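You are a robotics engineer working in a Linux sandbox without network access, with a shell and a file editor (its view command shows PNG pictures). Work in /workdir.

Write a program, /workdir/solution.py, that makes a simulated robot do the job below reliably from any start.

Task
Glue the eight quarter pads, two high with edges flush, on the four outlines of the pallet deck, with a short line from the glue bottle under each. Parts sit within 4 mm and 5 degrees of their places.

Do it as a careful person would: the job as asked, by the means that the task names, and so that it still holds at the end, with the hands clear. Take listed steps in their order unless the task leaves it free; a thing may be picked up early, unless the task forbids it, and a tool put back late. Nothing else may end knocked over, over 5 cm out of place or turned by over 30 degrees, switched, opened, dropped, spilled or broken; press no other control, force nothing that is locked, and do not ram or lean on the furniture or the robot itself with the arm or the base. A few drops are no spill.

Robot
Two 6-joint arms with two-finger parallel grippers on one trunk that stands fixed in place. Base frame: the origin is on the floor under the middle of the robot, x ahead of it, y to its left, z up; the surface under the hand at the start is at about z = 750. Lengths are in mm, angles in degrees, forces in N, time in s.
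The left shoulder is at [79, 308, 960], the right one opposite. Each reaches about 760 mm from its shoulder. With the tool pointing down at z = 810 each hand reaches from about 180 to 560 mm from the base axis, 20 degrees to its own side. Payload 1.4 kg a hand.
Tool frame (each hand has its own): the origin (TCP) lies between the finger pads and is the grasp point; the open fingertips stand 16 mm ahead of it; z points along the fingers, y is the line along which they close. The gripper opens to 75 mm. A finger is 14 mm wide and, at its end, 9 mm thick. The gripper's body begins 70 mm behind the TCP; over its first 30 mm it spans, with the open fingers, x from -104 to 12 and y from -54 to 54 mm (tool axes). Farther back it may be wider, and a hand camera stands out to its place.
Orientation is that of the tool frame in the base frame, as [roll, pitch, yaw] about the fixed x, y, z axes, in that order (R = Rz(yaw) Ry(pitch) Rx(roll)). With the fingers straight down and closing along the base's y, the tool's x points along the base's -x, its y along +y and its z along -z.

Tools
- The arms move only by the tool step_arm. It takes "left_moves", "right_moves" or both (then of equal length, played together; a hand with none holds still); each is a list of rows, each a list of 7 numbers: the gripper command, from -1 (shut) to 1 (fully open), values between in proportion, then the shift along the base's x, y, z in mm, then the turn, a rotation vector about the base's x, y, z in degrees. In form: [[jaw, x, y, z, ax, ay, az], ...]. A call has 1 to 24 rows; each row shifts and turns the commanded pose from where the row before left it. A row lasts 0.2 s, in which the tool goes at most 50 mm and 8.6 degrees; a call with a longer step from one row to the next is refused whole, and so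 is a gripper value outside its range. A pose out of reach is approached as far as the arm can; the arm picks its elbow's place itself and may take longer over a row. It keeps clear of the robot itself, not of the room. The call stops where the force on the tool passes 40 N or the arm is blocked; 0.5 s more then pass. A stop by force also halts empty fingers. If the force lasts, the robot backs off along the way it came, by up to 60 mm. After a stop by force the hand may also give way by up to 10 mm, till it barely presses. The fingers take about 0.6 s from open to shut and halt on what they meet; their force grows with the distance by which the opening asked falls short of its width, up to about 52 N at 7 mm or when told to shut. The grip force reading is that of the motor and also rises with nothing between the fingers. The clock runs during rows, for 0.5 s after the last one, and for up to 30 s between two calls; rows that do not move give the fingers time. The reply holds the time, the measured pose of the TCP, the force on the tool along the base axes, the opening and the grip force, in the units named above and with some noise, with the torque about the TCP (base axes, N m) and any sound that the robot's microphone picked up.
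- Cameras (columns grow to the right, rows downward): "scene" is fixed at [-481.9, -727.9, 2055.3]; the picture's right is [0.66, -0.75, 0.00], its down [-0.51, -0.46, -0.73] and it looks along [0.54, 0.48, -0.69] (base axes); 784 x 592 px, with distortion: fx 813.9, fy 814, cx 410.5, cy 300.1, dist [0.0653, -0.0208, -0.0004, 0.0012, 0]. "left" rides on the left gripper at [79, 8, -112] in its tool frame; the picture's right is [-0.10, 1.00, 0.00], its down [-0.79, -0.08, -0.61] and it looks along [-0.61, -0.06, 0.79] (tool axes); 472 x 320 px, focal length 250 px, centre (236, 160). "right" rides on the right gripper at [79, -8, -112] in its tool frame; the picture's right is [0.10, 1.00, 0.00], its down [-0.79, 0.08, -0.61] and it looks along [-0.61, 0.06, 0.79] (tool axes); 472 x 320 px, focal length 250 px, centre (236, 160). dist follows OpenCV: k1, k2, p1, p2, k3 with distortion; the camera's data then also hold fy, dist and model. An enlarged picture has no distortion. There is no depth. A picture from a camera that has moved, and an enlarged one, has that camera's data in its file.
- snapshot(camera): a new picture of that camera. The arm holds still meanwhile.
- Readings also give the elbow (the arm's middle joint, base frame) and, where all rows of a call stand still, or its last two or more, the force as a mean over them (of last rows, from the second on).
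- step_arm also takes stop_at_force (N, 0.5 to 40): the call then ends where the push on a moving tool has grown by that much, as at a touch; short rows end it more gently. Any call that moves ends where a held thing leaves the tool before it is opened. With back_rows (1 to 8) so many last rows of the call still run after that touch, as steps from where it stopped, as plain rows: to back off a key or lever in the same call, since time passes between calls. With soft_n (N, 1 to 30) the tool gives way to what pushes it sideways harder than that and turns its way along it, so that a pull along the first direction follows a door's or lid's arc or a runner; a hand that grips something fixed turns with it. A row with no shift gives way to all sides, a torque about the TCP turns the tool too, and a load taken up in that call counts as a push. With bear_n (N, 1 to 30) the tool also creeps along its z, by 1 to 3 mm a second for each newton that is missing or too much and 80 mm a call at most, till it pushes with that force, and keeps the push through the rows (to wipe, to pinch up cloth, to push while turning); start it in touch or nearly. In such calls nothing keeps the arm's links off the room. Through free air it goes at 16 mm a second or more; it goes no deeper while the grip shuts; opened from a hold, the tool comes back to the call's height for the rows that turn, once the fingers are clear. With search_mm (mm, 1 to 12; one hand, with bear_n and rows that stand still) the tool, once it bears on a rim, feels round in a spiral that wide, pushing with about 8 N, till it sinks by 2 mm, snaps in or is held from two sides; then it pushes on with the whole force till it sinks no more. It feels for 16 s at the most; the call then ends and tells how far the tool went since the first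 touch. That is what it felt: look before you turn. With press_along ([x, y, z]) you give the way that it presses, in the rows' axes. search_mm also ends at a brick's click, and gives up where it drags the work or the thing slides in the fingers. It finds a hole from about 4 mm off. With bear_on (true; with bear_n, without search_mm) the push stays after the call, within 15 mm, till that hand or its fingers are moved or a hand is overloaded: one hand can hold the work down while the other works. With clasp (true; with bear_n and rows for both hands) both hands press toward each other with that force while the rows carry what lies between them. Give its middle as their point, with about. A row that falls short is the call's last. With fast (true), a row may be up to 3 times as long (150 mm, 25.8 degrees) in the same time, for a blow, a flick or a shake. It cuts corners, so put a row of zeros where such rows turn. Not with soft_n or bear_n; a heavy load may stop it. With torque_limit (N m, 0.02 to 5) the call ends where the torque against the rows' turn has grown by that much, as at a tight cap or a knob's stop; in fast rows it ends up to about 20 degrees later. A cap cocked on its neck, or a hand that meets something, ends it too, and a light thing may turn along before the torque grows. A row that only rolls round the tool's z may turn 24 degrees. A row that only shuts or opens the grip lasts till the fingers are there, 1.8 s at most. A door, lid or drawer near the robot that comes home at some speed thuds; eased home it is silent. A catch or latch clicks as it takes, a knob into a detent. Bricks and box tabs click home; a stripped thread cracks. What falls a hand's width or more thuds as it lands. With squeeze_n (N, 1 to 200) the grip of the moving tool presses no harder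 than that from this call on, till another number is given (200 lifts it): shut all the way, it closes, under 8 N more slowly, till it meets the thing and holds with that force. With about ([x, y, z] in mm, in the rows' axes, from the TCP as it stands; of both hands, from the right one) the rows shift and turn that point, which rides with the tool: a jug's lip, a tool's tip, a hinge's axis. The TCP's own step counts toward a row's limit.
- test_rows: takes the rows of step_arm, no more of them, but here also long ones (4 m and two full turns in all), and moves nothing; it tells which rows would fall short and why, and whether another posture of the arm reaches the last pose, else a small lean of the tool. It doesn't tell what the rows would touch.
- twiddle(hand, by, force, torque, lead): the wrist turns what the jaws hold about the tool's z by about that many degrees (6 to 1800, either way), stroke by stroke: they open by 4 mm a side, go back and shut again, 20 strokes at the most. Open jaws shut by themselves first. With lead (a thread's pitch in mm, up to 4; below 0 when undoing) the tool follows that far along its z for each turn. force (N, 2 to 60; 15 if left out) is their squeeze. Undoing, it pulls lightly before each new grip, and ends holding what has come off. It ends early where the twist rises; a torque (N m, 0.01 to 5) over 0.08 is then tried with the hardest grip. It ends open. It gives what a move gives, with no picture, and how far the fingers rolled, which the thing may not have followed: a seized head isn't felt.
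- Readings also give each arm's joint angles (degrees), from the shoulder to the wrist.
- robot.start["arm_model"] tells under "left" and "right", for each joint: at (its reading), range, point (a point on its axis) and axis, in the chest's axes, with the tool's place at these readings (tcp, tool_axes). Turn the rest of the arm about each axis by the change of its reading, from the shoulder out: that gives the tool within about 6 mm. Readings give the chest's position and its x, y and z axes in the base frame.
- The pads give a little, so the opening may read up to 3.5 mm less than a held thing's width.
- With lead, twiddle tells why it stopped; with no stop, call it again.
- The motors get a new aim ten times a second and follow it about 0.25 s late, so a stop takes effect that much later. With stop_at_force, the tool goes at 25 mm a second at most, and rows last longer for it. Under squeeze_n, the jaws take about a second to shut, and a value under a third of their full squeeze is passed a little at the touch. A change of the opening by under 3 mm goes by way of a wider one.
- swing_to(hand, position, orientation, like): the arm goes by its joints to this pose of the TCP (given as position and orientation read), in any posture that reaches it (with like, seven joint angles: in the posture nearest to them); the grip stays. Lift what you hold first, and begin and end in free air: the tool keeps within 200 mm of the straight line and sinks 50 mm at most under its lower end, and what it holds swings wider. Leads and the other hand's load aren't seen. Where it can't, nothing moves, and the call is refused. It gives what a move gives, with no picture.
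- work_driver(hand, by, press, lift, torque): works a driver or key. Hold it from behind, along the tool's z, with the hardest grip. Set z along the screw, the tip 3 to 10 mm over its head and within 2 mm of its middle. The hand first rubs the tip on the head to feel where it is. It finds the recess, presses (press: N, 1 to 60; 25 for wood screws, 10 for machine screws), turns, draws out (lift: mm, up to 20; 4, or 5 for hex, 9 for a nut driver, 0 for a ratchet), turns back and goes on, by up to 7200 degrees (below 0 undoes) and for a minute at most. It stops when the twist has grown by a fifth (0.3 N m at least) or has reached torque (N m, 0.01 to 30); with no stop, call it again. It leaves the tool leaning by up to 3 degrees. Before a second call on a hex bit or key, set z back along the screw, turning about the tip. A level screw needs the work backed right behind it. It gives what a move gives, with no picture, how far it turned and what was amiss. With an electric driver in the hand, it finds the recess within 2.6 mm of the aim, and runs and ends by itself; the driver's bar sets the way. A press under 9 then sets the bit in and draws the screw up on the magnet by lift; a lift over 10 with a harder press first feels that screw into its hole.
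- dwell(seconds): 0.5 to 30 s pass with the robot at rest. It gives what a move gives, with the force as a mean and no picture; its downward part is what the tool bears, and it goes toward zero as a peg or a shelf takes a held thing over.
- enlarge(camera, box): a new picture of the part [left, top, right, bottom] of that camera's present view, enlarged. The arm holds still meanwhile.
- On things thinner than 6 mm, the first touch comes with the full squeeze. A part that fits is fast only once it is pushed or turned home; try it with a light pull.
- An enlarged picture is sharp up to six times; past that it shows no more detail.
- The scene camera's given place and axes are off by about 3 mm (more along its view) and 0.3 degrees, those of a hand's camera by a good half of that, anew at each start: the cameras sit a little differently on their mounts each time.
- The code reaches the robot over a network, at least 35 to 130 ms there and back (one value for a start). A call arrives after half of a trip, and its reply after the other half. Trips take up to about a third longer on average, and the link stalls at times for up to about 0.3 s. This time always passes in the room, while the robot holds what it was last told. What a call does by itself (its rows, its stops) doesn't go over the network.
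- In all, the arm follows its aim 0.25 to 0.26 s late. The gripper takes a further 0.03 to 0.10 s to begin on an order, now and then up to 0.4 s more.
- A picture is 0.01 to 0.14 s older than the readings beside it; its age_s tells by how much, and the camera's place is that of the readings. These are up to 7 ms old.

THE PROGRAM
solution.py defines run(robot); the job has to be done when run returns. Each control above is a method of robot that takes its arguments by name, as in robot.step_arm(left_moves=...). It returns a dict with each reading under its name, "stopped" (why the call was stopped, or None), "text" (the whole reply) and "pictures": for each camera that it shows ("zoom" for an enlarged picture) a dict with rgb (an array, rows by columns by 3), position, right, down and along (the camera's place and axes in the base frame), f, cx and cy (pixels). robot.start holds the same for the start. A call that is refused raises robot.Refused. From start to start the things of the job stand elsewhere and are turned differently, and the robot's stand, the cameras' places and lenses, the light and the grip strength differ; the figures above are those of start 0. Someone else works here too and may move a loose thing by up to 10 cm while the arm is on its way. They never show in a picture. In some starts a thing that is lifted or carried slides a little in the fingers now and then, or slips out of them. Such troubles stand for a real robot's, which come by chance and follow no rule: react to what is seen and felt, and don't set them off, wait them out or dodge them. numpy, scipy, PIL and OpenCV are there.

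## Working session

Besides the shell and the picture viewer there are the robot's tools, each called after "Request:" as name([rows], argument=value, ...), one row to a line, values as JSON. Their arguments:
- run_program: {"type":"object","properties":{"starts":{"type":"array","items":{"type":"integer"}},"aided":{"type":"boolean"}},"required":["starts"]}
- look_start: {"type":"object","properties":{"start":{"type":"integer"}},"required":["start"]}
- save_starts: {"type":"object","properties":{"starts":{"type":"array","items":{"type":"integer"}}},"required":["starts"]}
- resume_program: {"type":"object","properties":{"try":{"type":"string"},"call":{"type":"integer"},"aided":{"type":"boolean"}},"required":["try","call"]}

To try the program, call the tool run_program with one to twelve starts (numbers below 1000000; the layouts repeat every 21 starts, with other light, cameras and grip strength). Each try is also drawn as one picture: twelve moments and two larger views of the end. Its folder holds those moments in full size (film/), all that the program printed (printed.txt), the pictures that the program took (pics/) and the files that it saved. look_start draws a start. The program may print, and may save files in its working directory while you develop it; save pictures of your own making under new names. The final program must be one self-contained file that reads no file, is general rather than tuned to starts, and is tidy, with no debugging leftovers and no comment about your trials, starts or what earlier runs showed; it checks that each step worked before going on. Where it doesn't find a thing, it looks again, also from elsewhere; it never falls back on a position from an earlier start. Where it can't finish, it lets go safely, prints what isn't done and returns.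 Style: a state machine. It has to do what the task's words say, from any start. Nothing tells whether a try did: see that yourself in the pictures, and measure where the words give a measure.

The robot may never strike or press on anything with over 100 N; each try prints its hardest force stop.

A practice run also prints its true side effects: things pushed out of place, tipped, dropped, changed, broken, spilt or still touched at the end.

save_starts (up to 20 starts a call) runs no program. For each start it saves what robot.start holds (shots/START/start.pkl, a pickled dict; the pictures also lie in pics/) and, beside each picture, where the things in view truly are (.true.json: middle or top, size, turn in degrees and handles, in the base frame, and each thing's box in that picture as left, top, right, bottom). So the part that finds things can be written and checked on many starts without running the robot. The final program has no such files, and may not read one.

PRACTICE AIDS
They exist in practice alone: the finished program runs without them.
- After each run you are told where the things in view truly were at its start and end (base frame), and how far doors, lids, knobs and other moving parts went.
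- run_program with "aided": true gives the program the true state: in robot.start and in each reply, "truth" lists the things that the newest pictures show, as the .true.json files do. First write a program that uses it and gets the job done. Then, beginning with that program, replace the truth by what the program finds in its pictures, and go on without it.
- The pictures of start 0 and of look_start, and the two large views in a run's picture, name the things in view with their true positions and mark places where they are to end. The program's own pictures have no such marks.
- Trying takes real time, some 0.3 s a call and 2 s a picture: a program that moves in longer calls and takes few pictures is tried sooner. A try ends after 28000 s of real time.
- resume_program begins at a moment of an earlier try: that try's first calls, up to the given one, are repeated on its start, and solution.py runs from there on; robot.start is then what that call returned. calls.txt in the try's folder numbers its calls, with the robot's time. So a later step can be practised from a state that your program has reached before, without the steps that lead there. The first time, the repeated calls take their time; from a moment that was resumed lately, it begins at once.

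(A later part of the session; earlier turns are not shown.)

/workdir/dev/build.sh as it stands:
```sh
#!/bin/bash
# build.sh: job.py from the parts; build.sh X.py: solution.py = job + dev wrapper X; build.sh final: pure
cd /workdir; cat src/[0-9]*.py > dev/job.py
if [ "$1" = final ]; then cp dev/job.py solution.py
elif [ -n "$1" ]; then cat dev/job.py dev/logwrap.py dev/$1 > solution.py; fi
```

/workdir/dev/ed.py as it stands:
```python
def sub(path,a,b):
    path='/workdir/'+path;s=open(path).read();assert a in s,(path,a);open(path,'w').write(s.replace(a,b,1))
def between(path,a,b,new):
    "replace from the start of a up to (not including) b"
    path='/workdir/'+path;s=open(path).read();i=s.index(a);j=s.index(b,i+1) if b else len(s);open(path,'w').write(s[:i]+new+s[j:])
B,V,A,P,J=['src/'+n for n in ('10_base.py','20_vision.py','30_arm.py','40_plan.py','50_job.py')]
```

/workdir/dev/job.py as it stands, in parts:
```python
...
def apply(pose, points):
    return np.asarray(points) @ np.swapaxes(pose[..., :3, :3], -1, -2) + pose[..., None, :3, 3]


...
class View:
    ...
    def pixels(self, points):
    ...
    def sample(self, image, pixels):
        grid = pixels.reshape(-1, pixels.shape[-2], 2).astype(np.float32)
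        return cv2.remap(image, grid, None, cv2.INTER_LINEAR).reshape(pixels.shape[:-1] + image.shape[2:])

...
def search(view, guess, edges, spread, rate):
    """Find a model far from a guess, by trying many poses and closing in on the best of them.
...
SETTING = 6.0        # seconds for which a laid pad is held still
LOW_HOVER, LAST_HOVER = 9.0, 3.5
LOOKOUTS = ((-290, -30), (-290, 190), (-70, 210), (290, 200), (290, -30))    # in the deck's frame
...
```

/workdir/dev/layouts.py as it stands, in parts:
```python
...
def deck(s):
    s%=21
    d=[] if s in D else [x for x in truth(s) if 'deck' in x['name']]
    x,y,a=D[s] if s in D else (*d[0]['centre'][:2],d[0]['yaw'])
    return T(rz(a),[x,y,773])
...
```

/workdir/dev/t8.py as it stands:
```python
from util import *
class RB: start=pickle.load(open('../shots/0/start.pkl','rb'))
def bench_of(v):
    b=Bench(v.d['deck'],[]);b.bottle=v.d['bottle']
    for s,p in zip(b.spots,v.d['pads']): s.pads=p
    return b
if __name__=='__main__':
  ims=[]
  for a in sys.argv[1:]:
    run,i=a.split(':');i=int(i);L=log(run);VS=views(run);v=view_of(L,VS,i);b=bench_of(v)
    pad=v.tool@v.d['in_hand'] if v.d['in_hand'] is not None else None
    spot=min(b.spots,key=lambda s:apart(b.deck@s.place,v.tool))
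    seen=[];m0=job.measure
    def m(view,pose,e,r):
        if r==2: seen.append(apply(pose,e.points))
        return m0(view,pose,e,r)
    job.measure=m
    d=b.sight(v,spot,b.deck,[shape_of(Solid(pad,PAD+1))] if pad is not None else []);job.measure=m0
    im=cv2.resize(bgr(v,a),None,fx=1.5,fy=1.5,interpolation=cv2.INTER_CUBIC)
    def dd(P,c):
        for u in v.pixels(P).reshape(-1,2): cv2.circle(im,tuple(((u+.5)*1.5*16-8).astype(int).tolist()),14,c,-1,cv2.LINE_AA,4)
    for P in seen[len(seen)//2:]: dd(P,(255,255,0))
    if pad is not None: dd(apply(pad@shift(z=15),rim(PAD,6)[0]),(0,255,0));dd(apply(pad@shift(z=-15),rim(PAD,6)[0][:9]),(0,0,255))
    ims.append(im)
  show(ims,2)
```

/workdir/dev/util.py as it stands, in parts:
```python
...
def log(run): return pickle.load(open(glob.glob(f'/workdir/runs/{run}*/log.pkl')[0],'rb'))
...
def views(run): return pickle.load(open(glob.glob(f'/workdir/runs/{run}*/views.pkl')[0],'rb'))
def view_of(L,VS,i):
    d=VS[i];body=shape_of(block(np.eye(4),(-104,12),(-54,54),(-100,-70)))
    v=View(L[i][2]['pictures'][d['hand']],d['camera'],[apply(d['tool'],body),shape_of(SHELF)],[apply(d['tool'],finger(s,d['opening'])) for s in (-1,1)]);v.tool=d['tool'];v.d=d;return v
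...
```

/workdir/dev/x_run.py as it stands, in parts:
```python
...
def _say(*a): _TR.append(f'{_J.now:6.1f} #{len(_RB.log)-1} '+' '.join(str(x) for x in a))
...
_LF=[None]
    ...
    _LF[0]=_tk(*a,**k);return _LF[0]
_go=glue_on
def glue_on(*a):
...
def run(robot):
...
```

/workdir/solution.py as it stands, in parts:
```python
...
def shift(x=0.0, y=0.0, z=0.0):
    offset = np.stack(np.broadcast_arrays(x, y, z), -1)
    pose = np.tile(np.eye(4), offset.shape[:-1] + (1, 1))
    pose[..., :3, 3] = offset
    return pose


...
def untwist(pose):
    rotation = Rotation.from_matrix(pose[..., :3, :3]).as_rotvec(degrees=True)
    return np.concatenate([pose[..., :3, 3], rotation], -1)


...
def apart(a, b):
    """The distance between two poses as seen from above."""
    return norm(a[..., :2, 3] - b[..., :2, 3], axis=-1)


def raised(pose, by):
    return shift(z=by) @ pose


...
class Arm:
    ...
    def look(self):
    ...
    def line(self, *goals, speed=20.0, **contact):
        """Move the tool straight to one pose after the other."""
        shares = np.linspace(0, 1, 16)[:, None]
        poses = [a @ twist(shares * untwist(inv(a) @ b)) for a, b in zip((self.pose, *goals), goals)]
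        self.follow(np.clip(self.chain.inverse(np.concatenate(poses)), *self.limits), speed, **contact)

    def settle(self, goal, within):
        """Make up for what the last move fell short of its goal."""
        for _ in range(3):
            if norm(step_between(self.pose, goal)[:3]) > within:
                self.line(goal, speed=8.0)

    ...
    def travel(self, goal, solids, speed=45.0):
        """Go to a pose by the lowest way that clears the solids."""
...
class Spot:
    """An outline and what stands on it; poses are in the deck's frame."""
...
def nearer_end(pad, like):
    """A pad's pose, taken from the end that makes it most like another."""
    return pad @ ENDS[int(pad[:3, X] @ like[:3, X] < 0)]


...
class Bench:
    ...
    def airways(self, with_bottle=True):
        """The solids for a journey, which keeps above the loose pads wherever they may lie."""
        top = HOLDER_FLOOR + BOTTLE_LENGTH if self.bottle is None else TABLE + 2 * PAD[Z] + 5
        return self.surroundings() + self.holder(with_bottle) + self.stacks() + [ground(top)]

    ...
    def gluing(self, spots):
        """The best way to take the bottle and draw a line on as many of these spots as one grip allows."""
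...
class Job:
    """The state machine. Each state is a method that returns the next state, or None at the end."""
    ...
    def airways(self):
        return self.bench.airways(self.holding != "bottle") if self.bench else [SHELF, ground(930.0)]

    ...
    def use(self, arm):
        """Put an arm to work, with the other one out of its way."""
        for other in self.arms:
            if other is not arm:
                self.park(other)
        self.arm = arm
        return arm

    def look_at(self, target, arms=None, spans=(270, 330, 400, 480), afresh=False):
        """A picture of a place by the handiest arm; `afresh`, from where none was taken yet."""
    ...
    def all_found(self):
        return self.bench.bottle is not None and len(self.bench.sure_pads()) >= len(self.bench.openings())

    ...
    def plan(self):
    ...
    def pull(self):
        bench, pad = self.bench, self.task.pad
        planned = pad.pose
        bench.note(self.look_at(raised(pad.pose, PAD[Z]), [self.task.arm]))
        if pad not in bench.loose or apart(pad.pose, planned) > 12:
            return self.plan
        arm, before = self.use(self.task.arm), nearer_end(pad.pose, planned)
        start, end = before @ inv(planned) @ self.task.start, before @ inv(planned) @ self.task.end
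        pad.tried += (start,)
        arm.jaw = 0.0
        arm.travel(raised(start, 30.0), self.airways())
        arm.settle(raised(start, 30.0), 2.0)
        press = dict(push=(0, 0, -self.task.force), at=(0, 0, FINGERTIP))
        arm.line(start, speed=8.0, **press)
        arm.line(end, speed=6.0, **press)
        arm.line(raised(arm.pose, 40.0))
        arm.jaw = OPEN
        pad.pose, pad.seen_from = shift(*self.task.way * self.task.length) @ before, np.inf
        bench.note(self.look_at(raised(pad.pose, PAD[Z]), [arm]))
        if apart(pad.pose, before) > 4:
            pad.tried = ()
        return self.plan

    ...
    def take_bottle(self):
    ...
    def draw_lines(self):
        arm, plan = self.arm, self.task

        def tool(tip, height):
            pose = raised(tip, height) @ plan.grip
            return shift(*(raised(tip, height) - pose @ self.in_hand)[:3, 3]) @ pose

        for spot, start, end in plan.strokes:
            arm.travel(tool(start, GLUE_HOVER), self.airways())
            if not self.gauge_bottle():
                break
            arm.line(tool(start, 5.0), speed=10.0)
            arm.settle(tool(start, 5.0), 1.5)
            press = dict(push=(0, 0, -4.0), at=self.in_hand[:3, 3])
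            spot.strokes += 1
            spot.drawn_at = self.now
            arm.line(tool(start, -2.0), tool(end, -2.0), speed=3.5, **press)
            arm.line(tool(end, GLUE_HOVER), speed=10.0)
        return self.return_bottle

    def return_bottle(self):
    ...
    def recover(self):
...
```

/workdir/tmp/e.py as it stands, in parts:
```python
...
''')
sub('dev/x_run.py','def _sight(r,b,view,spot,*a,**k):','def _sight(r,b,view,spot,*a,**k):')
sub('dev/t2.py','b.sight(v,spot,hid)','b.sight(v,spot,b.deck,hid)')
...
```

```bash
cd /workdir/dev; python - <<'EOF'
from ed import *
between(J,"        arm, before = self.use(self.task.arm)","        press = dict(push=(0, 0, -self.task.force)",'''        arm, before = self.use(self.task.arm), nearer_end(pad.pose, planned)
        start = before @ inv(planned) @ self.task.start
        pad.tried += (start,)
        arm.jaw = 0.0
        arm.travel(raised(start, 30.0), self.airways())
        arm.settle(raised(start, 30.0), 2.0)
        fit = fit_pad(arm.look(), before, (8, 8, 4, 0.3, 0.3, 5), (20, 12, 8, 5, 3, 2.5))
        if fit and apart(fit.pose, before) < 20:
            start = shift(*(fit.pose @ inv(before) @ start - start)[:3, 3]) @ start
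            arm.line(raised(start, 26.0), speed=8.0)
            arm.settle(raised(start, 26.0), 2.0)
        end = self.task.end @ inv(self.task.start) @ start
''')
sub(J,"press = dict(push=(0, 0, -4.0), at","press = dict(push=(0, 0, -GLUE_PRESS), at")
sub(J,"speed=3.5, **press","speed=GLUE_SPEED, **press")
sub(J,"LOW_HOVER, LAST","GLUE_PRESS, GLUE_SPEED = 5.5, 2.8\nLOW_HOVER, LAST")
sub('dev/x_run.py',"_go=glue_on","""_fp=fit_pad
def fit_pad(v,g,*a,**k):
    r=_fp(v,g,*a,**k)
    if a and a[0][0]==8: _say('  close',r and untwist(r.pose)-untwist(g),_LF[0].found,_LF[0].shown)
    return r
_go=glue_on""")
EOF
cat > x_exp1.py <<'EOF'
def main(job):
    global GLUE_PRESS,GLUE_SPEED
    if job.arms[0].robot.start['left_position'] not in _TEST: return Job.run(job)
    while job.state!=job.plan or not job.all_found(): job.state=job.state()
    b=job.bench
    for arm in list(b.arms)[::-1]:
        fake=[Spot(shift(-88*arm.side,y),[]) for y in (-75,-54,-32,-11,11,32,54,75)]
        keep=b.arms;b.arms=[arm];plan=b.gluing(fake);b.arms=keep
        if not plan: continue
        job.task=plan
        try:
            if job.take_bottle()==job.draw_lines:
                for n,s in enumerate(plan.strokes):
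                    GLUE_PRESS,GLUE_SPEED=[(4,3.5),(6,3.5),(4,2),(8,3.5)][n%4];_say('stroke',s[0].place[:2,3],GLUE_PRESS,GLUE_SPEED)
                    job.task=plan._replace(strokes=[s]);job.draw_lines()
            job.return_bottle()
        except Trouble as e:
            job.state=job.recover()
            if job.holding: job.return_bottle()
    for x in (-88,88): job.look_at(b.deck@shift(x))
EOF
./build.sh x_run.py; python - <<'EOF'
from util import *
T=[log('021_start'+s)[0][2]['left_position'] for s in ('21','24','31')];print(T)
open('../solution.py','a').write(f'\n_TEST={T}\n'+open('x_exp1.py').read())
EOF
```

```text
[[291.6, 415.2, 973.0], [292.2, 416.0, 973.5], [301.5, 396.5, 972.6]]
```

Request:
run_program(starts=[21,24,31,25,38,27], aided=true)

```text
start 21: the program ran to its end; ended at 405 s after 200 calls; force stops 0; side effects: none; picture: runs/022_start21/film.png
truly, at the start (base frame, mm): quarter pad middle [353.0, -152.0, 765.0], turned 53.0 degrees; quarter pad middle [382.0, 396.0, 765.0], turned -126.0 degrees; quarter pad middle [452.0, -242.0, 765.0], turned 92.0 degrees; quarter pad middle [637.0, 153.0, 765.0], turned 180.0 degrees; quarter pad middle [550.0, -166.0, 765.0], turned -70.0 degrees; quarter pad middle [515.0, 412.0, 765.0], turned 123.0 degrees; quarter pad middle [694.0, -111.0, 765.0], turned 11.0 degrees; quarter pad middle [634.0, 294.0, 765.0], turned 85.0 degrees; short wall middle [364.0, 655.0, 808.0], turned -90.0 degrees; short wall middle [397.0, 655.0, 808.0], turned -90.0 degrees; white divider middle [430.0, 655.0, 800.0], turned -90.0 degrees; long wall middle [463.0, 655.0, 808.0], turned -90.0 degrees; corner protector middle [495.0, -452.0, 830.0], turned 10.0 degrees; long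 wall middle [496.0, 655.0, 808.0], turned -90.0 degrees; corner post middle [595.0, 590.0, 821.0], turned 180.0 degrees; pallet deck middle [465.0, 120.0, 765.0], turned -90.0 degrees
truly, at the end (base frame, mm): quarter pad middle [353.0, -152.0, 765.0], turned 53.0 degrees; quarter pad middle [382.0, 396.0, 765.0], turned -126.0 degrees; quarter pad middle [452.0, -242.0, 765.0], turned 92.0 degrees; quarter pad middle [637.0, 153.0, 765.0], turned 180.0 degrees; quarter pad middle [550.0, -166.0, 765.0], turned -70.0 degrees; quarter pad middle [515.0, 412.0, 765.0], turned 123.0 degrees; quarter pad middle [694.0, -111.0, 765.0], turned 11.0 degrees; quarter pad middle [634.0, 294.0, 765.0], turned 85.0 degrees; pallet deck middle [466.0, 121.0, 765.0], turned -90.0 degrees; foam-tipped glue bottle middle [643.0, 31.0, 839.0], turned -84.0 degrees; corner protector middle [495.0, -452.0, 830.0], turned 10.0 degrees; leaflet middle [832.0, 210.0, 883.0], turned -99.0 degrees
cpu 18 time 405

start 24: the program ran to its end; ended at 432 s after 211 calls; force stops 0; side effects: none; picture: runs/022_start24/film.png
truly, at the start (base frame, mm): quarter pad middle [351.0, -212.0, 765.0], turned -87.0 degrees; quarter pad middle [382.0, 452.0, 765.0], turned 118.0 degrees; quarter pad middle [442.0, -180.0, 765.0], turned 107.0 degrees; quarter pad middle [541.0, -122.0, 765.0], turned -88.0 degrees; quarter pad middle [507.0, 480.0, 765.0], turned 81.0 degrees; quarter pad middle [704.0, -144.0, 765.0], turned 78.0 degrees; quarter pad middle [667.0, 486.0, 765.0], turned 31.0 degrees; short wall middle [364.0, 655.0, 808.0], turned -90.0 degrees; short wall middle [397.0, 655.0, 808.0], turned -90.0 degrees; white divider middle [430.0, 655.0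, 800.0], turned -90.0 degrees; long wall middle [463.0, 655.0, 808.0], turned -90.0 degrees; long wall middle [496.0, 655.0, 808.0], turned -90.0 degrees; corner post middle [595.0, 590.0, 821.0], turned 180.0 degrees; pallet deck middle [465.0, 120.0, 765.0], turned -90.0 degrees; corner protector middle [495.0, -452.0, 830.0], turned 10.0 degrees; corner post middle [595.0, 650.0, 821.0], turned 90.0 degrees
truly, at the end (base frame, mm): quarter pad middle [351.0, -212.0, 765.0], turned -87.0 degrees; quarter pad middle [382.0, 452.0, 765.0], turned 118.0 degrees; quarter pad middle [442.0, -180.0, 765.0], turned 107.0 degrees; quarter pad middle [662.0, 191.0, 765.0], turned 65.0 degrees; quarter pad middle [541.0, -122.0, 765.0], turned -88.0 degrees; quarter pad middle [507.0, 480.0, 765.0], turned 81.0 degrees; quarter pad middle [704.0, -144.0, 765.0], turned 78.0 degrees; quarter pad middle [667.0, 486.0, 765.0], turned 31.0 degrees; pallet deck middle [466.0, 121.0, 765.0], turned -90.0 degrees; foam-tipped glue bottle middle [644.0, 29.0, 839.0], turned -91.0 degrees; corner protector middle [495.0, -452.0, 830.0], turned 10.0 degrees
cpu 23 time 432

start 31: the program ran to its end; ended at 422 s after 203 calls; force stops 0; side effects: none; picture: runs/022_start31/film.png
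truly, at the start (base frame, mm): quarter pad middle [394.0, -283.0, 765.0], turned -179.0 degrees; quarter pad middle [382.0, 416.0, 765.0], turned 89.0 degrees; quarter pad middle [482.0, -171.0, 765.0], turned -178.0 degrees; quarter pad middle [475.0, 370.0, 765.0], turned -101.0 degrees; quarter pad middle [552.0, -271.0, 765.0], turned 1.0 degrees; quarter pad middle [656.0, 320.0, 765.0], turned -102.0 degrees; quarter pad middle [648.0, -140.0, 765.0], turned 175.0 degrees; quarter pad middle [673.0, 116.0, 765.0], turned -145.0 degrees; short wall middle [364.0, 605.0, 808.0], turned -90.0 degrees; short wall middle [397.0, 605.0, 808.0], turned -90.0 degrees; white divider middle [430.0, 605.0, 800.0], turned -90.0 degrees; long wall middle [463.0, 605.0, 808.0], turned -90.0 degrees; long wall middle [496.0, 605.0, 808.0], turned -90.0 degrees; corner protector middle [495.0, -502.0, 830.0], turned 10.0 degrees; corner post middle [595.0, 540.0, 821.0], turned 180.0 degrees; corner post middle [595.0, 600.0, 821.0], turned 90.0 degrees
truly, at the end (base frame, mm): quarter pad middle [394.0, -283.0, 765.0], turned -179.0 degrees; quarter pad middle [382.0, 416.0, 765.0], turned 89.0 degrees; quarter pad middle [482.0, -171.0, 765.0], turned -178.0 degrees; quarter pad middle [475.0, 370.0, 765.0], turned -101.0 degrees; quarter pad middle [552.0, -271.0, 765.0], turned 1.0 degrees; quarter pad middle [656.0, 320.0, 765.0], turned -102.0 degrees; quarter pad middle [648.0, -140.0, 765.0], turned 175.0 degrees; quarter pad middle [673.0, 116.0, 765.0], turned -145.0 degrees; pallet deck middle [466.0, 71.0, 765.0], turned -90.0 degrees; foam-tipped glue bottle middle [644.0, -21.0, 839.0], turned -89.0 degrees; corner protector middle [495.0, -502.0, 830.0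], turned 10.0 degrees
cpu 20 time 422

start 25: the program ran to its end; ended at 1215 s after 716 calls; force stops 0; side effects: pl glue is still touched; picture: runs/022_start25/film.png
truly, at the start (base frame, mm): quarter pad middle [646.0, 306.0, 765.0], turned 137.0 degrees; quarter pad middle [23.0, 619.0, 765.0], turned -43.0 degrees; quarter pad middle [547.0, 155.0, 765.0], turned -82.0 degrees; quarter pad middle [88.0, 496.0, 765.0], turned -90.0 degrees; quarter pad middle [434.0, 128.0, 765.0], turned -52.0 degrees; quarter pad middle [215.0, 758.0, 765.0], turned 5.0 degrees; quarter pad middle [640.0, 438.0, 765.0], turned -29.0 degrees; quarter pad middle [478.0, 603.0, 765.0], turned 97.0 degrees; pallet deck middle [315.0, 414.0, 765.0], turned -45.0 degrees; corner post middle [74.0, 837.0, 821.0], turned -135.0 degrees; foam-tipped glue bottle middle [506.0, 477.0, 839.0], turned -45.0 degrees; long wall middle [-65.0, 791.0, 808.0], turned -45.0 degrees; short wall middle [-112.0, 744.0, 808.0], turned -45.0 degrees; white divider middle [-88.0, 767.0, 800.0], turned -45.0 degrees; long wall middle [-42.0, 814.0, 808.0], turned -45.0 degrees; short wall middle [-135.0, 721.0, 808.0], turned -45.0 degrees
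truly, at the end (base frame, mm): quarter pad middle [646.0, 306.0, 765.0], turned 137.0 degrees; quarter pad middle [422.0, 395.0, 788.0], turned 135.0 degrees; quarter pad middle [335.0, 308.0, 789.0], turned 135.0 degrees; quarter pad middle [211.0, 433.0, 788.0], turned 135.0 degrees; quarter pad middle [297.0, 520.0, 788.0], turned 135.0 degrees; quarter pad middle [300.0, 520.0, 819.0], turned 135.0 degrees; quarter pad middle [422.0, 396.0, 818.0], turned -45.0 degrees; quarter pad middle [171.0, 585.0, 765.0], turned 39.0 degrees; foam-tipped glue bottle middle [166.0, 483.0, 1003.0], turned -15.0 degrees; pallet deck middle [316.0, 414.0, 765.0], turned -45.0 degrees; corner post middle [74.0, 837.0, 821.0], turned -135.0 degrees; long wall middle [-65.0, 791.0, 808.0], turned -45.0 degrees; short wall middle [-112.0, 744.0, 808.0], turned -45.0 degrees; long wall middle [-42.0, 814.0, 808.0], turned -45.0 degrees; white divider middle [-88.0, 767.0, 800.0], turned -45.0 degrees; short wall middle [-135.0, 721.0, 808.0], turned -45.0 degrees
lay: a pose is out of the left arm's reach
take_bottle: a pose is out of the left arm's reach
take_bottle: a pose is out of the left arm's reach
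take_bottle: a pose is out of the left arm's reach
return_bottle: the bottle doesn't go down into its holder
return_bottle: the bottle doesn't go down into its holder
return_bottle: the bottle doesn't go down into its holder
return_bottle: the bottle doesn't go down into its holder
return_bottle: the bottle doesn't go down into its holder
return_bottle: the bottle doesn't go down into its holder
return_bottle: the bottle doesn't go down into its holder
return_bottle: the bottle doesn't go down into its holder
return_bottle: the bottle doesn't go down into its holder
return_bottle: the bottle doesn't go down into its holder
return_bottle: the bottle doesn't go down into its holder
return_bottle: the bottle doesn't go down into its holder
return_bottle: the bottle doesn't go down into its holder
return_bottle: the bottle doesn't go down into its holder
return_bottle: the bottle doesn't go down into its holder
return_bottle: the bottle doesn't go down into its holder
return_bottle: the bottle doesn't go down into its holder
return_bottle: the bottle doesn't go down into its holder
return_bottle: the bottle doesn't go down into its holder
return_bottle: the bottle doesn't go down into its holder
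return_bottle: the bottle doesn't go down into its holder
Not done: 2 of the eight pads aren't glued on.
cpu 32 time 1215

start 38: the program ran to its end; ended at 737 s after 437 calls; force stops 0; side effects: none; picture: runs/022_start38/film.png
truly, at the start (base frame, mm): quarter pad middle [481.0, -167.0, 765.0], turned 11.0 degrees; quarter pad middle [351.0, 396.0, 765.0], turned 174.0 degrees; quarter pad middle [729.0, 87.0, 765.0], turned 25.0 degrees; quarter pad middle [362.0, 524.0, 765.0], turned -128.0 degrees; quarter pad middle [342.0, -93.0, 765.0], turned 26.0 degrees; quarter pad middle [587.0, 322.0, 765.0], turned -74.0 degrees; quarter pad middle [595.0, -189.0, 765.0], turned 88.0 degrees; quarter pad middle [530.0, 495.0, 765.0], turned -170.0 degrees; corner protector middle [445.0, -402.0, 830.0], turned 10.0 degrees; short wall middle [314.0, 705.0, 808.0], turned -90.0 degrees; short wall middle [347.0, 705.0, 808.0], turned -90.0 degrees; white divider middle [380.0, 705.0, 800.0], turned -90.0 degrees; long wall middle [413.0, 705.0, 808.0], turned -90.0 degrees; long wall middle [446.0, 705.0, 808.0], turned -90.0 degrees; corner post middle [545.0, 640.0, 821.0], turned 180.0 degrees; pallet deck middle [415.0, 170.0, 765.0], turned -90.0 degrees
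truly, at the end (base frame, mm): quarter pad middle [354.0, 83.0, 788.0], turned 90.0 degrees; quarter pad middle [352.0, 259.0, 788.0], turned 90.0 degrees; quarter pad middle [735.0, 70.0, 765.0], turned 37.0 degrees; quarter pad middle [477.0, 83.0, 789.0], turned 90.0 degrees; quarter pad middle [352.0, 259.0, 819.0], turned 91.0 degrees; quarter pad middle [477.0, 260.0, 819.0], turned -90.0 degrees; quarter pad middle [353.0, 82.0, 818.0], turned -90.0 degrees; quarter pad middle [476.0, 259.0, 788.0], turned 90.0 degrees; short wall middle [314.0, 705.0, 808.0], turned -90.0 degrees; short wall middle [347.0, 705.0, 808.0], turned -90.0 degrees; corner protector middle [445.0, -402.0, 830.0], turned 10.0 degrees; white divider middle [380.0, 705.0, 800.0], turned -90.0 degrees; long wall middle [413.0, 705.0, 808.0], turned -90.0 degrees; long wall middle [446.0, 705.0, 808.0], turned -90.0 degrees; skew-cut single-ply offcut middle [572.0, -592.0, 925.0], turned 51.0 degrees; corner post middle [545.0, 640.0, 821.0], turned 180.0 degrees
Not done: 1 of the eight pads aren't glued on.
cpu 38 time 737

start 27: the program ran to its end; ended at 862 s after 535 calls; force stops 0; side effects: none; picture: runs/022_start27/film.png
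truly, at the start (base frame, mm): quarter pad middle [283.0, -62.0, 765.0], turned -94.0 degrees; quarter pad middle [312.0, 444.0, 765.0], turned -119.0 degrees; quarter pad middle [438.0, -122.0, 765.0], turned -61.0 degrees; quarter pad middle [414.0, 444.0, 765.0], turned -90.0 degrees; quarter pad middle [649.0, -170.0, 765.0], turned 66.0 degrees; quarter pad middle [498.0, 528.0, 765.0], turned -80.0 degrees; quarter pad middle [686.0, -8.0, 765.0], turned -103.0 degrees; quarter pad middle [599.0, 462.0, 765.0], turned -89.0 degrees; corner protector middle [445.0, -402.0, 830.0], turned 10.0 degrees; short wall middle [314.0, 705.0, 808.0], turned -90.0 degrees; short wall middle [347.0, 705.0, 808.0], turned -90.0 degrees; white divider middle [380.0, 705.0, 800.0], turned -90.0 degrees; long wall middle [413.0, 705.0, 808.0], turned -90.0 degrees; long wall middle [446.0, 705.0, 808.0], turned -90.0 degrees; corner post middle [545.0, 640.0, 821.0], turned 180.0 degrees; pallet deck middle [415.0, 170.0, 765.0], turned -90.0 degrees
truly, at the end (base frame, mm): quarter pad middle [477.0, 83.0, 788.0], turned -90.0 degrees; quarter pad middle [477.0, 257.0, 789.0], turned -90.0 degrees; quarter pad middle [355.0, 82.0, 789.0], turned 90.0 degrees; quarter pad middle [353.0, 259.0, 789.0], turned 90.0 degrees; quarter pad middle [477.0, 81.0, 818.0], turned 90.0 degrees; quarter pad middle [353.0, 259.0, 819.0], turned -90.0 degrees; quarter pad middle [354.0, 83.0, 819.0], turned -90.0 degrees; quarter pad middle [477.0, 256.0, 819.0], turned 90.0 degrees; short wall middle [314.0, 705.0, 808.0], turned -90.0 degrees; corner protector middle [445.0, -402.0, 830.0], turned 10.0 degrees; short wall middle [347.0, 705.0, 808.0], turned -90.0 degrees; white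 divider middle [380.0, 705.0, 800.0], turned -90.0 degrees; long wall middle [413.0, 705.0, 808.0], turned -90.0 degrees; long wall middle [446.0, 705.0, 808.0], turned -90.0 degrees; skew-cut single-ply offcut middle [572.0, -592.0, 925.0], turned 51.0 degrees; corner post middle [545.0, 640.0, 821.0], turned 180.0 degrees
All eight pads are glued on.
cpu 43 time 862
```

```bash
cd /workdir/dev; python - <<'EOF'
from t8 import *
ims=[]
for s in ('21','24','31'):
    run='022_start'+s;L=log(run);VS=views(run)
    print(s,[l.split('stroke')[1].strip() for l in open(f'../runs/{run}/trace.txt') if 'stroke' in l][::4],[l[:70] for l in open(f'../runs/{run}/trace.txt') if '!!' in l])
    for i,cx in zip(sorted(VS)[-2:],(-88,88)):
        v=view_of(L,VS,i);S=v.d['deck']@shift(cx);x,y=np.meshgrid(np.arange(-60,60,.5),np.arange(-100,100,.5))
        im=v.sample(v.rgb,v.pixels(apply(S,np.stack([x,y,0*x],-1))));ims.append(im.astype(np.uint8)[...,::-1].copy())
cv2.imwrite('../tmp/m.png',np.hstack(ims))
EOF
grep "hand" ../runs/022_start31/trace.txt | cut -c1-80 | sed -n '1~2p'; python t6.py 022_start27 022_start38 022_start25
```

```text
21 ['[ 88. -75.] 4 3.5', '[88. 11.] 4 3.5', '[-88. -75.] 4 3.5', '[-88.  11.] 4 3.5'] []
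24 ['[ 88. -75.] 4 3.5', '[88. 11.] 4 3.5', '[-88. -75.] 4 3.5', '[-88.  11.] 4 3.5'] []
31 ['[ 88. -75.] 4 3.5', '[88. 11.] 4 3.5', '[-88. -75.] 4 3.5', '[-88.  11.] 4 3.5'] []
 167.4 #74   hand [ 0.37  1.    0.26 -0.07  0.01  0.09] 40.2 (56, 58)
 173.7 #78   hand [ 1.05 -0.3   0.38 -0.01  0.49 -0.01] 40.2 (41, 42)
 198.6 #91   hand [ 1.   -0.34  0.35 -0.02  0.21  0.  ] 40.2 (39, 42)
 223.8 #103   hand [ 1.04 -0.37  0.39 -0.1   0.43  0.14] 40.2 (42, 42)
 244.7 #113   hand [ 1.05 -0.3   0.34  0.11  0.3  -0.23] 40.2 (40, 42)
 271.1 #125   hand [ 0.92 -0.36  0.31  0.09 -0.32 -0.18] 40.2 (40, 42)
 303.3 #143   hand [-0.11  0.39  0.43 -0.11  1.52  0.59] 40.5 (42, 42)
 318.2 #150   hand [-0.52  0.47  0.33  0.22 -0.11  0.03] 40.5 (39, 42)
 344.8 #162   hand [-0.15  0.41  0.49 -0.06  1.53  0.5 ] 40.2 (41, 42)
 366.9 #173   hand [-0.08  0.35  0.46 -0.11  1.71  0.59] 40.4 (41, 42)
 394.4 #187   hand [-0.18  0.39  0.52 -0.06  1.46  0.52] 40.3 (40, 42)
022_start27 deck [(414.0, 170.0, -90.0), (415.0, 170.0, -90.0), (415.0, 171.0, -90.0), (416.0, 171.0, -90.0)]
  #120 spot0 L0 meas [0.6 1.4 0.1] true [1.  0.5 0. ] z789 t1 diff [ 0.4 -0.9] n4  left  t-0 b-0 r0 y-0  fit 62 62
  #150 spot1 L0 meas [-1.4  1.7 -0.2] true [-1.   1.5  0. ] z788 t0 diff [ 0.4 -0.2] n4  left  t10 b-0 r0 y-0  fit 77 77
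  #176 spot2 L0 meas [-1.1  0.8 -0.2] true [-1.   0.5 -0. ] z789 t1 diff [ 0.1 -0.3] n4  left  t-0 b-0 r0 y-0  fit 56 58
  #220 spot3 L0 meas [-0.5  2.  -0.1] true [ 0.   1.5 -0. ] z789 t1 diff [ 0.5 -0.5] n6  right  t10 b-0 r0 y-0  fit 64 72
  #384 spot0 L1 meas [ 1.5  1.2 -0.1] true [ 2.   1.5 -0. ] z819 t0 diff [0.5 0.3] n6  left  t-0 b-0 r0 y-0  fit 33 34
  #445 spot1 L1 meas [ 0.   1.2 -0.2] true [ 1.   1.5 -0. ] z818 t0 diff [1.  0.3] n8  left  t10 b-0 r0 y-0  fit 30 30
  #481 spot2 L1 meas [-1.4  0.4  0.1] true [-2.   0.5  0. ] z819 t1 diff [-0.6  0.1] n6  left  t-0 b-0 r0 y-0  fit 47 47
  #533 spot3 L1 meas [0.7 1.1 0.2] true [-1.   1.5  0. ] z819 t0 diff [-1.7  0.4] n6  right  t28 b-0 r0 y-0  fit 49 61
022_start38 deck [(414.0, 171.0, -90.0), (415.0, 170.0, -90.0), (415.0, 171.0, -90.0)]
  #151 spot0 L0 meas [-0.1 -0.  -0.4] true [ 0.   0.5 -0. ] z788 t1 diff [0.1 0.6] n4  left  t20 b-0 r0 y-0  fit 157 170
  #179 spot1 L0 meas [ 0.3  0.8 -0.1] true [ 1.   1.5 -0. ] z789 t0 diff [0.7 0.7] n4  left  t20 b12 r0 y-0  fit 68 71
  #205 spot2 L0 meas [ 0.1 -0.8  0.1] true [ 0.  -0.5 -0. ] z788 t0 diff [-0.1  0.3] n4  left  t-0 b-0 r0 y-0  fit 58 60
  #248 spot3 L0 meas [-0.7  0.8  0. ] true [ 0.   0.5 -0. ] z788 t0 diff [ 0.7 -0.3] n6  right  t10 b12 r0 y-0  fit 72 73
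  #372 spot0 L1 meas [-0.2  0.5 -0.2] true [-1.   0.5  0. ] z819 t0 diff [-0.8  0. ] n4  left  t-0 b-0 r0 y-0  fit 33 35
  #406 spot2 L1 meas [ 0.8 -0.4  0.5] true [ 1.  -0.5  1. ] z819 t0 diff [ 0.2 -0.1] n4  left  t-0 b-0 r0 y-0  fit 42 43
  #434 spot3 L1 meas [ 0.1  0.4 -0.3] true [1.  0.5 0. ] z818 t1 diff [0.9 0.1] n4  right  t20 b-0 r0 y-0  fit 50 52
022_start25 deck [(315.0, 414.0, -45.0), (315.0, 415.0, -45.0), (316.0, 414.0, -45.0)]
  #118 spot0 L0 meas [-0.7  0.   0.2] true [-0.4  0.  -0. ] z788 t1 diff [ 0.3 -0. ] n4  left  t-0 b-0 r0 y-0  fit 69 69
  #148 spot1 L0 meas [-0.2  0.4  0. ] true [-0.3  0.7 -0. ] z788 t0 diff [-0.1  0.3] n4  left  t20 b-0 r0 y-0  fit 86 86
  #176 spot2 L0 meas [-0.2 -0.1  0.1] true [-0.4 -0.  -0. ] z788 t0 diff [-0.2  0. ] n4  left  t-10 b-20 r0 y-0  fit 33 34
  #203 spot3 L0 meas [-0.3  0.6  0. ] true [-0.3  0.7 -0. ] z789 t0 diff [-0.   0.1] n4  left  t-0 b-0 r0 y-0  fit 28 28
  #327 spot0 L1 meas [0.  1.1 0.1] true [ 1.   1.4 -0. ] z819 t0 diff [1.  0.3] n4  left  t10 b-0 r0 y-0  fit 35 53
  #362 spot1 L1 meas [-1.7  0.8  0.5] true [-0.3  0.7  0. ] z818 t0 diff [ 1.4 -0. ] n4  left  t35 b12 r0 y-0  fit 41 41
```

View /workdir/tmp/m.png

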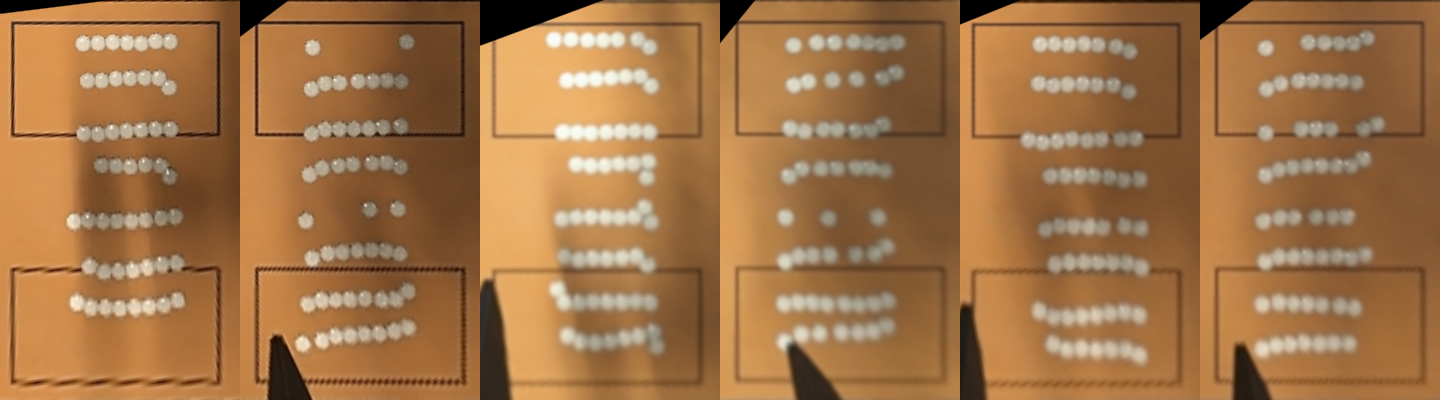

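```bash
cd /workdir/dev; grep -vE "sight|gauge_pad" ../runs/022_start25/trace.txt | sed -n '38,100p' | cut -c1-120; python - <<'EOF'
from util import *
L=log('022_start25')
for i,(n,k,r) in enumerate(L):
    m=re.search(r'out of reach.*',r.get('text',''))
    if m: print(i,r['left_joint angles'],m[0][:330])
EOF
```

```text
 328.3 #186   hand [ 0.83  0.39 -3.48  0.22  0.85  0.38] 52.0 (79, 92)
 328.3 #186 == lay left
 355.5 #203 laid 3 [-0.28  0.56 15.    0.    0.    0.02]
 355.5 #203 == pull left [476. 601.] 0.0 [-80.   0.   0.] 70.0 -30
 369.6 #209   close None 33 35
 381.1 #214 pulled [430. 598. 765.   0.   0.  93.] True
 381.1 #214 == pull left [639. 435.] 0.0 [-20.  35.   0.] 30.0 -18
 391.7 #220   close [ 0.7   0.13 -0.12  0.08 -0.    0.05] 63 64
 405.1 #228 pulled [629. 453. 765.   0.   0. -30.] True
 405.1 #228 == pull left [629. 453.] 0.0 [-12.  22.   0.] 15.0 -11
 414.5 #234   close None 40 40
 425.4 #239 pulled [624. 462. 765.   0.  -0. -30.] True
 425.4 #239 == take_bottle left
 434.8 #245   hand [-0.94  0.25 -0.73 -0.06 -0.1   0.09] 40.9 (53, 58)
 437.7 #247   hand [ 0.21  0.56 -0.6  -0.02 -0.38  0.06] 40.9 (39, 41)
 437.7 #247 == draw_lines left
 440.2 #249   hand [ 0.25  0.58 -0.68 -0.06 -0.42  0.08] 40.9 (37, 41)
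 453.9 #256   hand [ 0.44  0.62 -1.16 -0.03 -0.76  0.07] 40.9 (40, 41)
 470.0 #265   hand [ 0.11  0.53 -0.33 -0.13 -0.2   0.12] 40.9 (38, 41)
 487.3 #273   hand [-0.03  0.46  0.03 -0.29  0.02  0.22] 40.9 (39, 41)
 501.1 #280 == return_bottle left
 503.9 #282   hand [ 0.32  0.59 -0.81 -0.   -0.52  0.06] 40.9 (39, 41)
 513.4 #288 == inspect_glue left
 515.6 #290   glue 56 423
 517.6 #292   glue 28 222
 523.2 #296   glue 45 366
 528.8 #298   glue 43 314
 528.8 #298 == pick left [214. 756.] t10 b-0 r0 y-0 -> 0 8
 540.0 #305   hand [-1.76  0.77 -1.92 -0.21 -0.12  0.17] 52.6 (26, 40)
 541.9 #307   hand [-1.84  0.53 -1.76 -0.26  0.45  0.23] 52.6 (88, 92)
 541.9 #307 == lay left
 572.0 #327 laid 0 [ 0.01  1.11 45.    0.    0.    0.14]
 572.0 #327 == pick left [624. 462.] t35 b12 r0 y-0 -> 1 50
 593.7 #339   hand [ 0.37  0.91 -3.21 -0.01  0.11 -0.55] 52.0 (72, 72)
 595.5 #341   hand [ 0.96  0.48 -2.65  0.08  0.02 -0.14] 52.0 (85, 92)
 595.5 #341 == lay left
 626.9 #362 laid 1 [-1.68  0.77 45.    0.    0.    0.47]
 626.9 #362 == pick left [430. 598.] t10 b24 r0 y-0 -> 2 23
 638.3 #368   hand [ 1.56 -1.31 -1.61 -0.1   0.14  0.16] 52.1 (17, 69)
 640.1 #370   hand [ 0.98  0.61 -1.47 -0.08  0.14 -0.1 ] 52.1 (82, 92)
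 640.1 #370 == lay left
 668.2 #400 !! trouble a pose is out of the left arm's reach
 668.2 #400 == recover left
 672.3 #402 == set_down left
 695.0 #412 == take_bottle left
 696.3 #413 !! trouble a pose is out of the left arm's reach
 696.3 #413 == recover left
 698.4 #415 == take_bottle left
 699.3 #416 !! trouble a pose is out of the left arm's reach
 699.3 #416 == recover left
 701.4 #418 == take_bottle left
 702.3 #419 !! trouble a pose is out of the left arm's reach
 702.3 #419 == recover left
 704.4 #421 == take_bottle left
 718.9 #429   hand [ 2.2   4.55  0.77 -1.25  0.51  1.19] 41.2 (52, 58)
 721.7 #431   hand [ 1.9   0.67 -0.36 -1.09  0.51  1.1 ] 41.2 (38, 41)
 721.7 #431 == draw_lines left
 725.9 #434   hand [ 1.99  0.61 -0.52 -1.08  0.45  1.09] 41.2 (39, 41)
 747.8 #443   hand [ 1.55  0.45  0.42 -0.74  2.03  0.87] 40.8 (39, 41)
 763.1 #450 == return_bottle left
 765.7 #452   hand [ 1.65  0.47  0.16 -0.58  1.86  0.77] 40.7 (37, 41)
 780.0 #460 !! trouble the bottle doesn't go down into its holder
 780.0 #460 == recover left
373 [-38.7, -7.6, 0.0, 143.9, 42.9, 101.4, 91.8] out of reach, approached as far as the arm can: row 6 (row 6: the arm would meet the robot's body; short by 4.0 mm and 0.0 degrees)
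376 [-38.7, -7.6, 0.0, 143.9, 42.9, 101.4, 91.8] out of reach, approached as far as the arm can: row 1 (row 1: the arm would meet the robot's body; short by 7.0 mm and 1.0 degrees)
378 [-38.7, -7.6, 0.0, 143.9, 42.9, 101.4, 91.8] out of reach, approached as far as the arm can: row 1 (row 1: the arm would meet the robot's body; short by 6.0 mm and 1.0 degrees)
380 [-38.7, -7.6, 0.0, 143.9, 42.9, 101.4, 91.8] out of reach, approached as far as the arm can: row 1 (row 1: the arm would meet the robot's body; short by 7.0 mm and 1.0 degrees)
382 [-38.7, -7.6, 0.0, 143.9, 42.9, 101.4, 91.8] out of reach, approached as far as the arm can: row 1 (row 1: the arm would meet the robot's body; short by 6.0 mm and 1.0 degrees)
384 [-38.7, -7.6, 0.0, 144.0, 42.9, 101.4, 91.8] out of reach, approached as far as the arm can: row 1 (row 1: the arm would meet the robot's body; short by 7.0 mm and 1.0 degrees)
386 [-38.7, -7.6, 0.0, 144.0, 42.9, 101.4, 91.8] out of reach, approached as far as the arm can: row 1 (row 1: the arm would meet the robot's body; short by 6.0 mm and 1.0 degrees)
388 [-38.7, -7.6, 0.0, 144.0, 42.9, 101.4, 91.8] out of reach, approached as far as the arm can: row 1 (row 1: the arm would meet the robot's body; short by 8.0 mm and 1.0 degrees)
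390 [-38.7, -7.6, 0.0, 144.0, 42.9, 101.4, 91.8] out of reach, approached as far as the arm can: row 1 (row 1: the arm would meet the robot's body; short by 6.0 mm and 1.0 degrees)
392 [-38.7, -7.6, 0.0, 144.0, 42.9, 101.4, 91.8] out of reach, approached as far as the arm can: row 1 (row 1: the arm would meet the robot's body; short by 11.0 mm and 2.0 degrees)
394 [-38.7, -7.6, 0.0, 144.0, 42.9, 101.4, 91.8] out of reach, approached as far as the arm can: row 1 (row 1: the arm would meet the robot's body; short by 12.0 mm and 2.0 degrees)
396 [-38.8, -7.6, 0.0, 144.0, 42.9, 101.4, 91.8] out of reach, approached as far as the arm can: row 1 (row 1: the arm would meet the robot's body; short by 12.0 mm and 2.0 degrees)
398 [-38.8, -7.6, 0.0, 144.0, 42.9, 101.4, 91.8] out of reach, approached as far as the arm can: row 1 (row 1: the arm would meet the robot's body; short by 12.0 mm and 2.0 degrees)
400 [-38.8, -7.6, 0.0, 144.0, 42.9, 101.4, 91.8] out of reach, approached as far as the arm can: row 1 (row 1: the arm would meet the robot's body; short by 13.0 mm and 2.0 degrees)
404 [-82.9, 20.3, 0.0, 76.5, 87.1, 59.1, -40.2] out of reach, approached as far as the arm can: row 2 (row 2: joint 4 at its end (1 is at the shoulder); short by 11.0 mm and 1.0 degrees)
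413 [-81.4, 19.2, 0.0, 76.0, 87.3, 60.6, -39.4] out of reach, approached as far as the arm can: row 1 (row 1: joint 4 at its end (1 is at the shoulder); short by 29.0 mm and 3.0 degrees)
416 [-81.4, 19.6, 0.0, 75.2, 87.7, 60.6, -39.4] out of reach, approached as far as the arm can: row 1 (row 1: joint 4 at its end (1 is at the shoulder); short by 39.0 mm and 4.0 degrees)
419 [-81.5, 19.7, 0.0, 74.9, 87.8, 60.2, -39.4] out of reach, approached as far as the arm can: row 1 (row 1: joint 4 at its end (1 is at the shoulder); short by 43.0 mm and 4.0 degrees)
```

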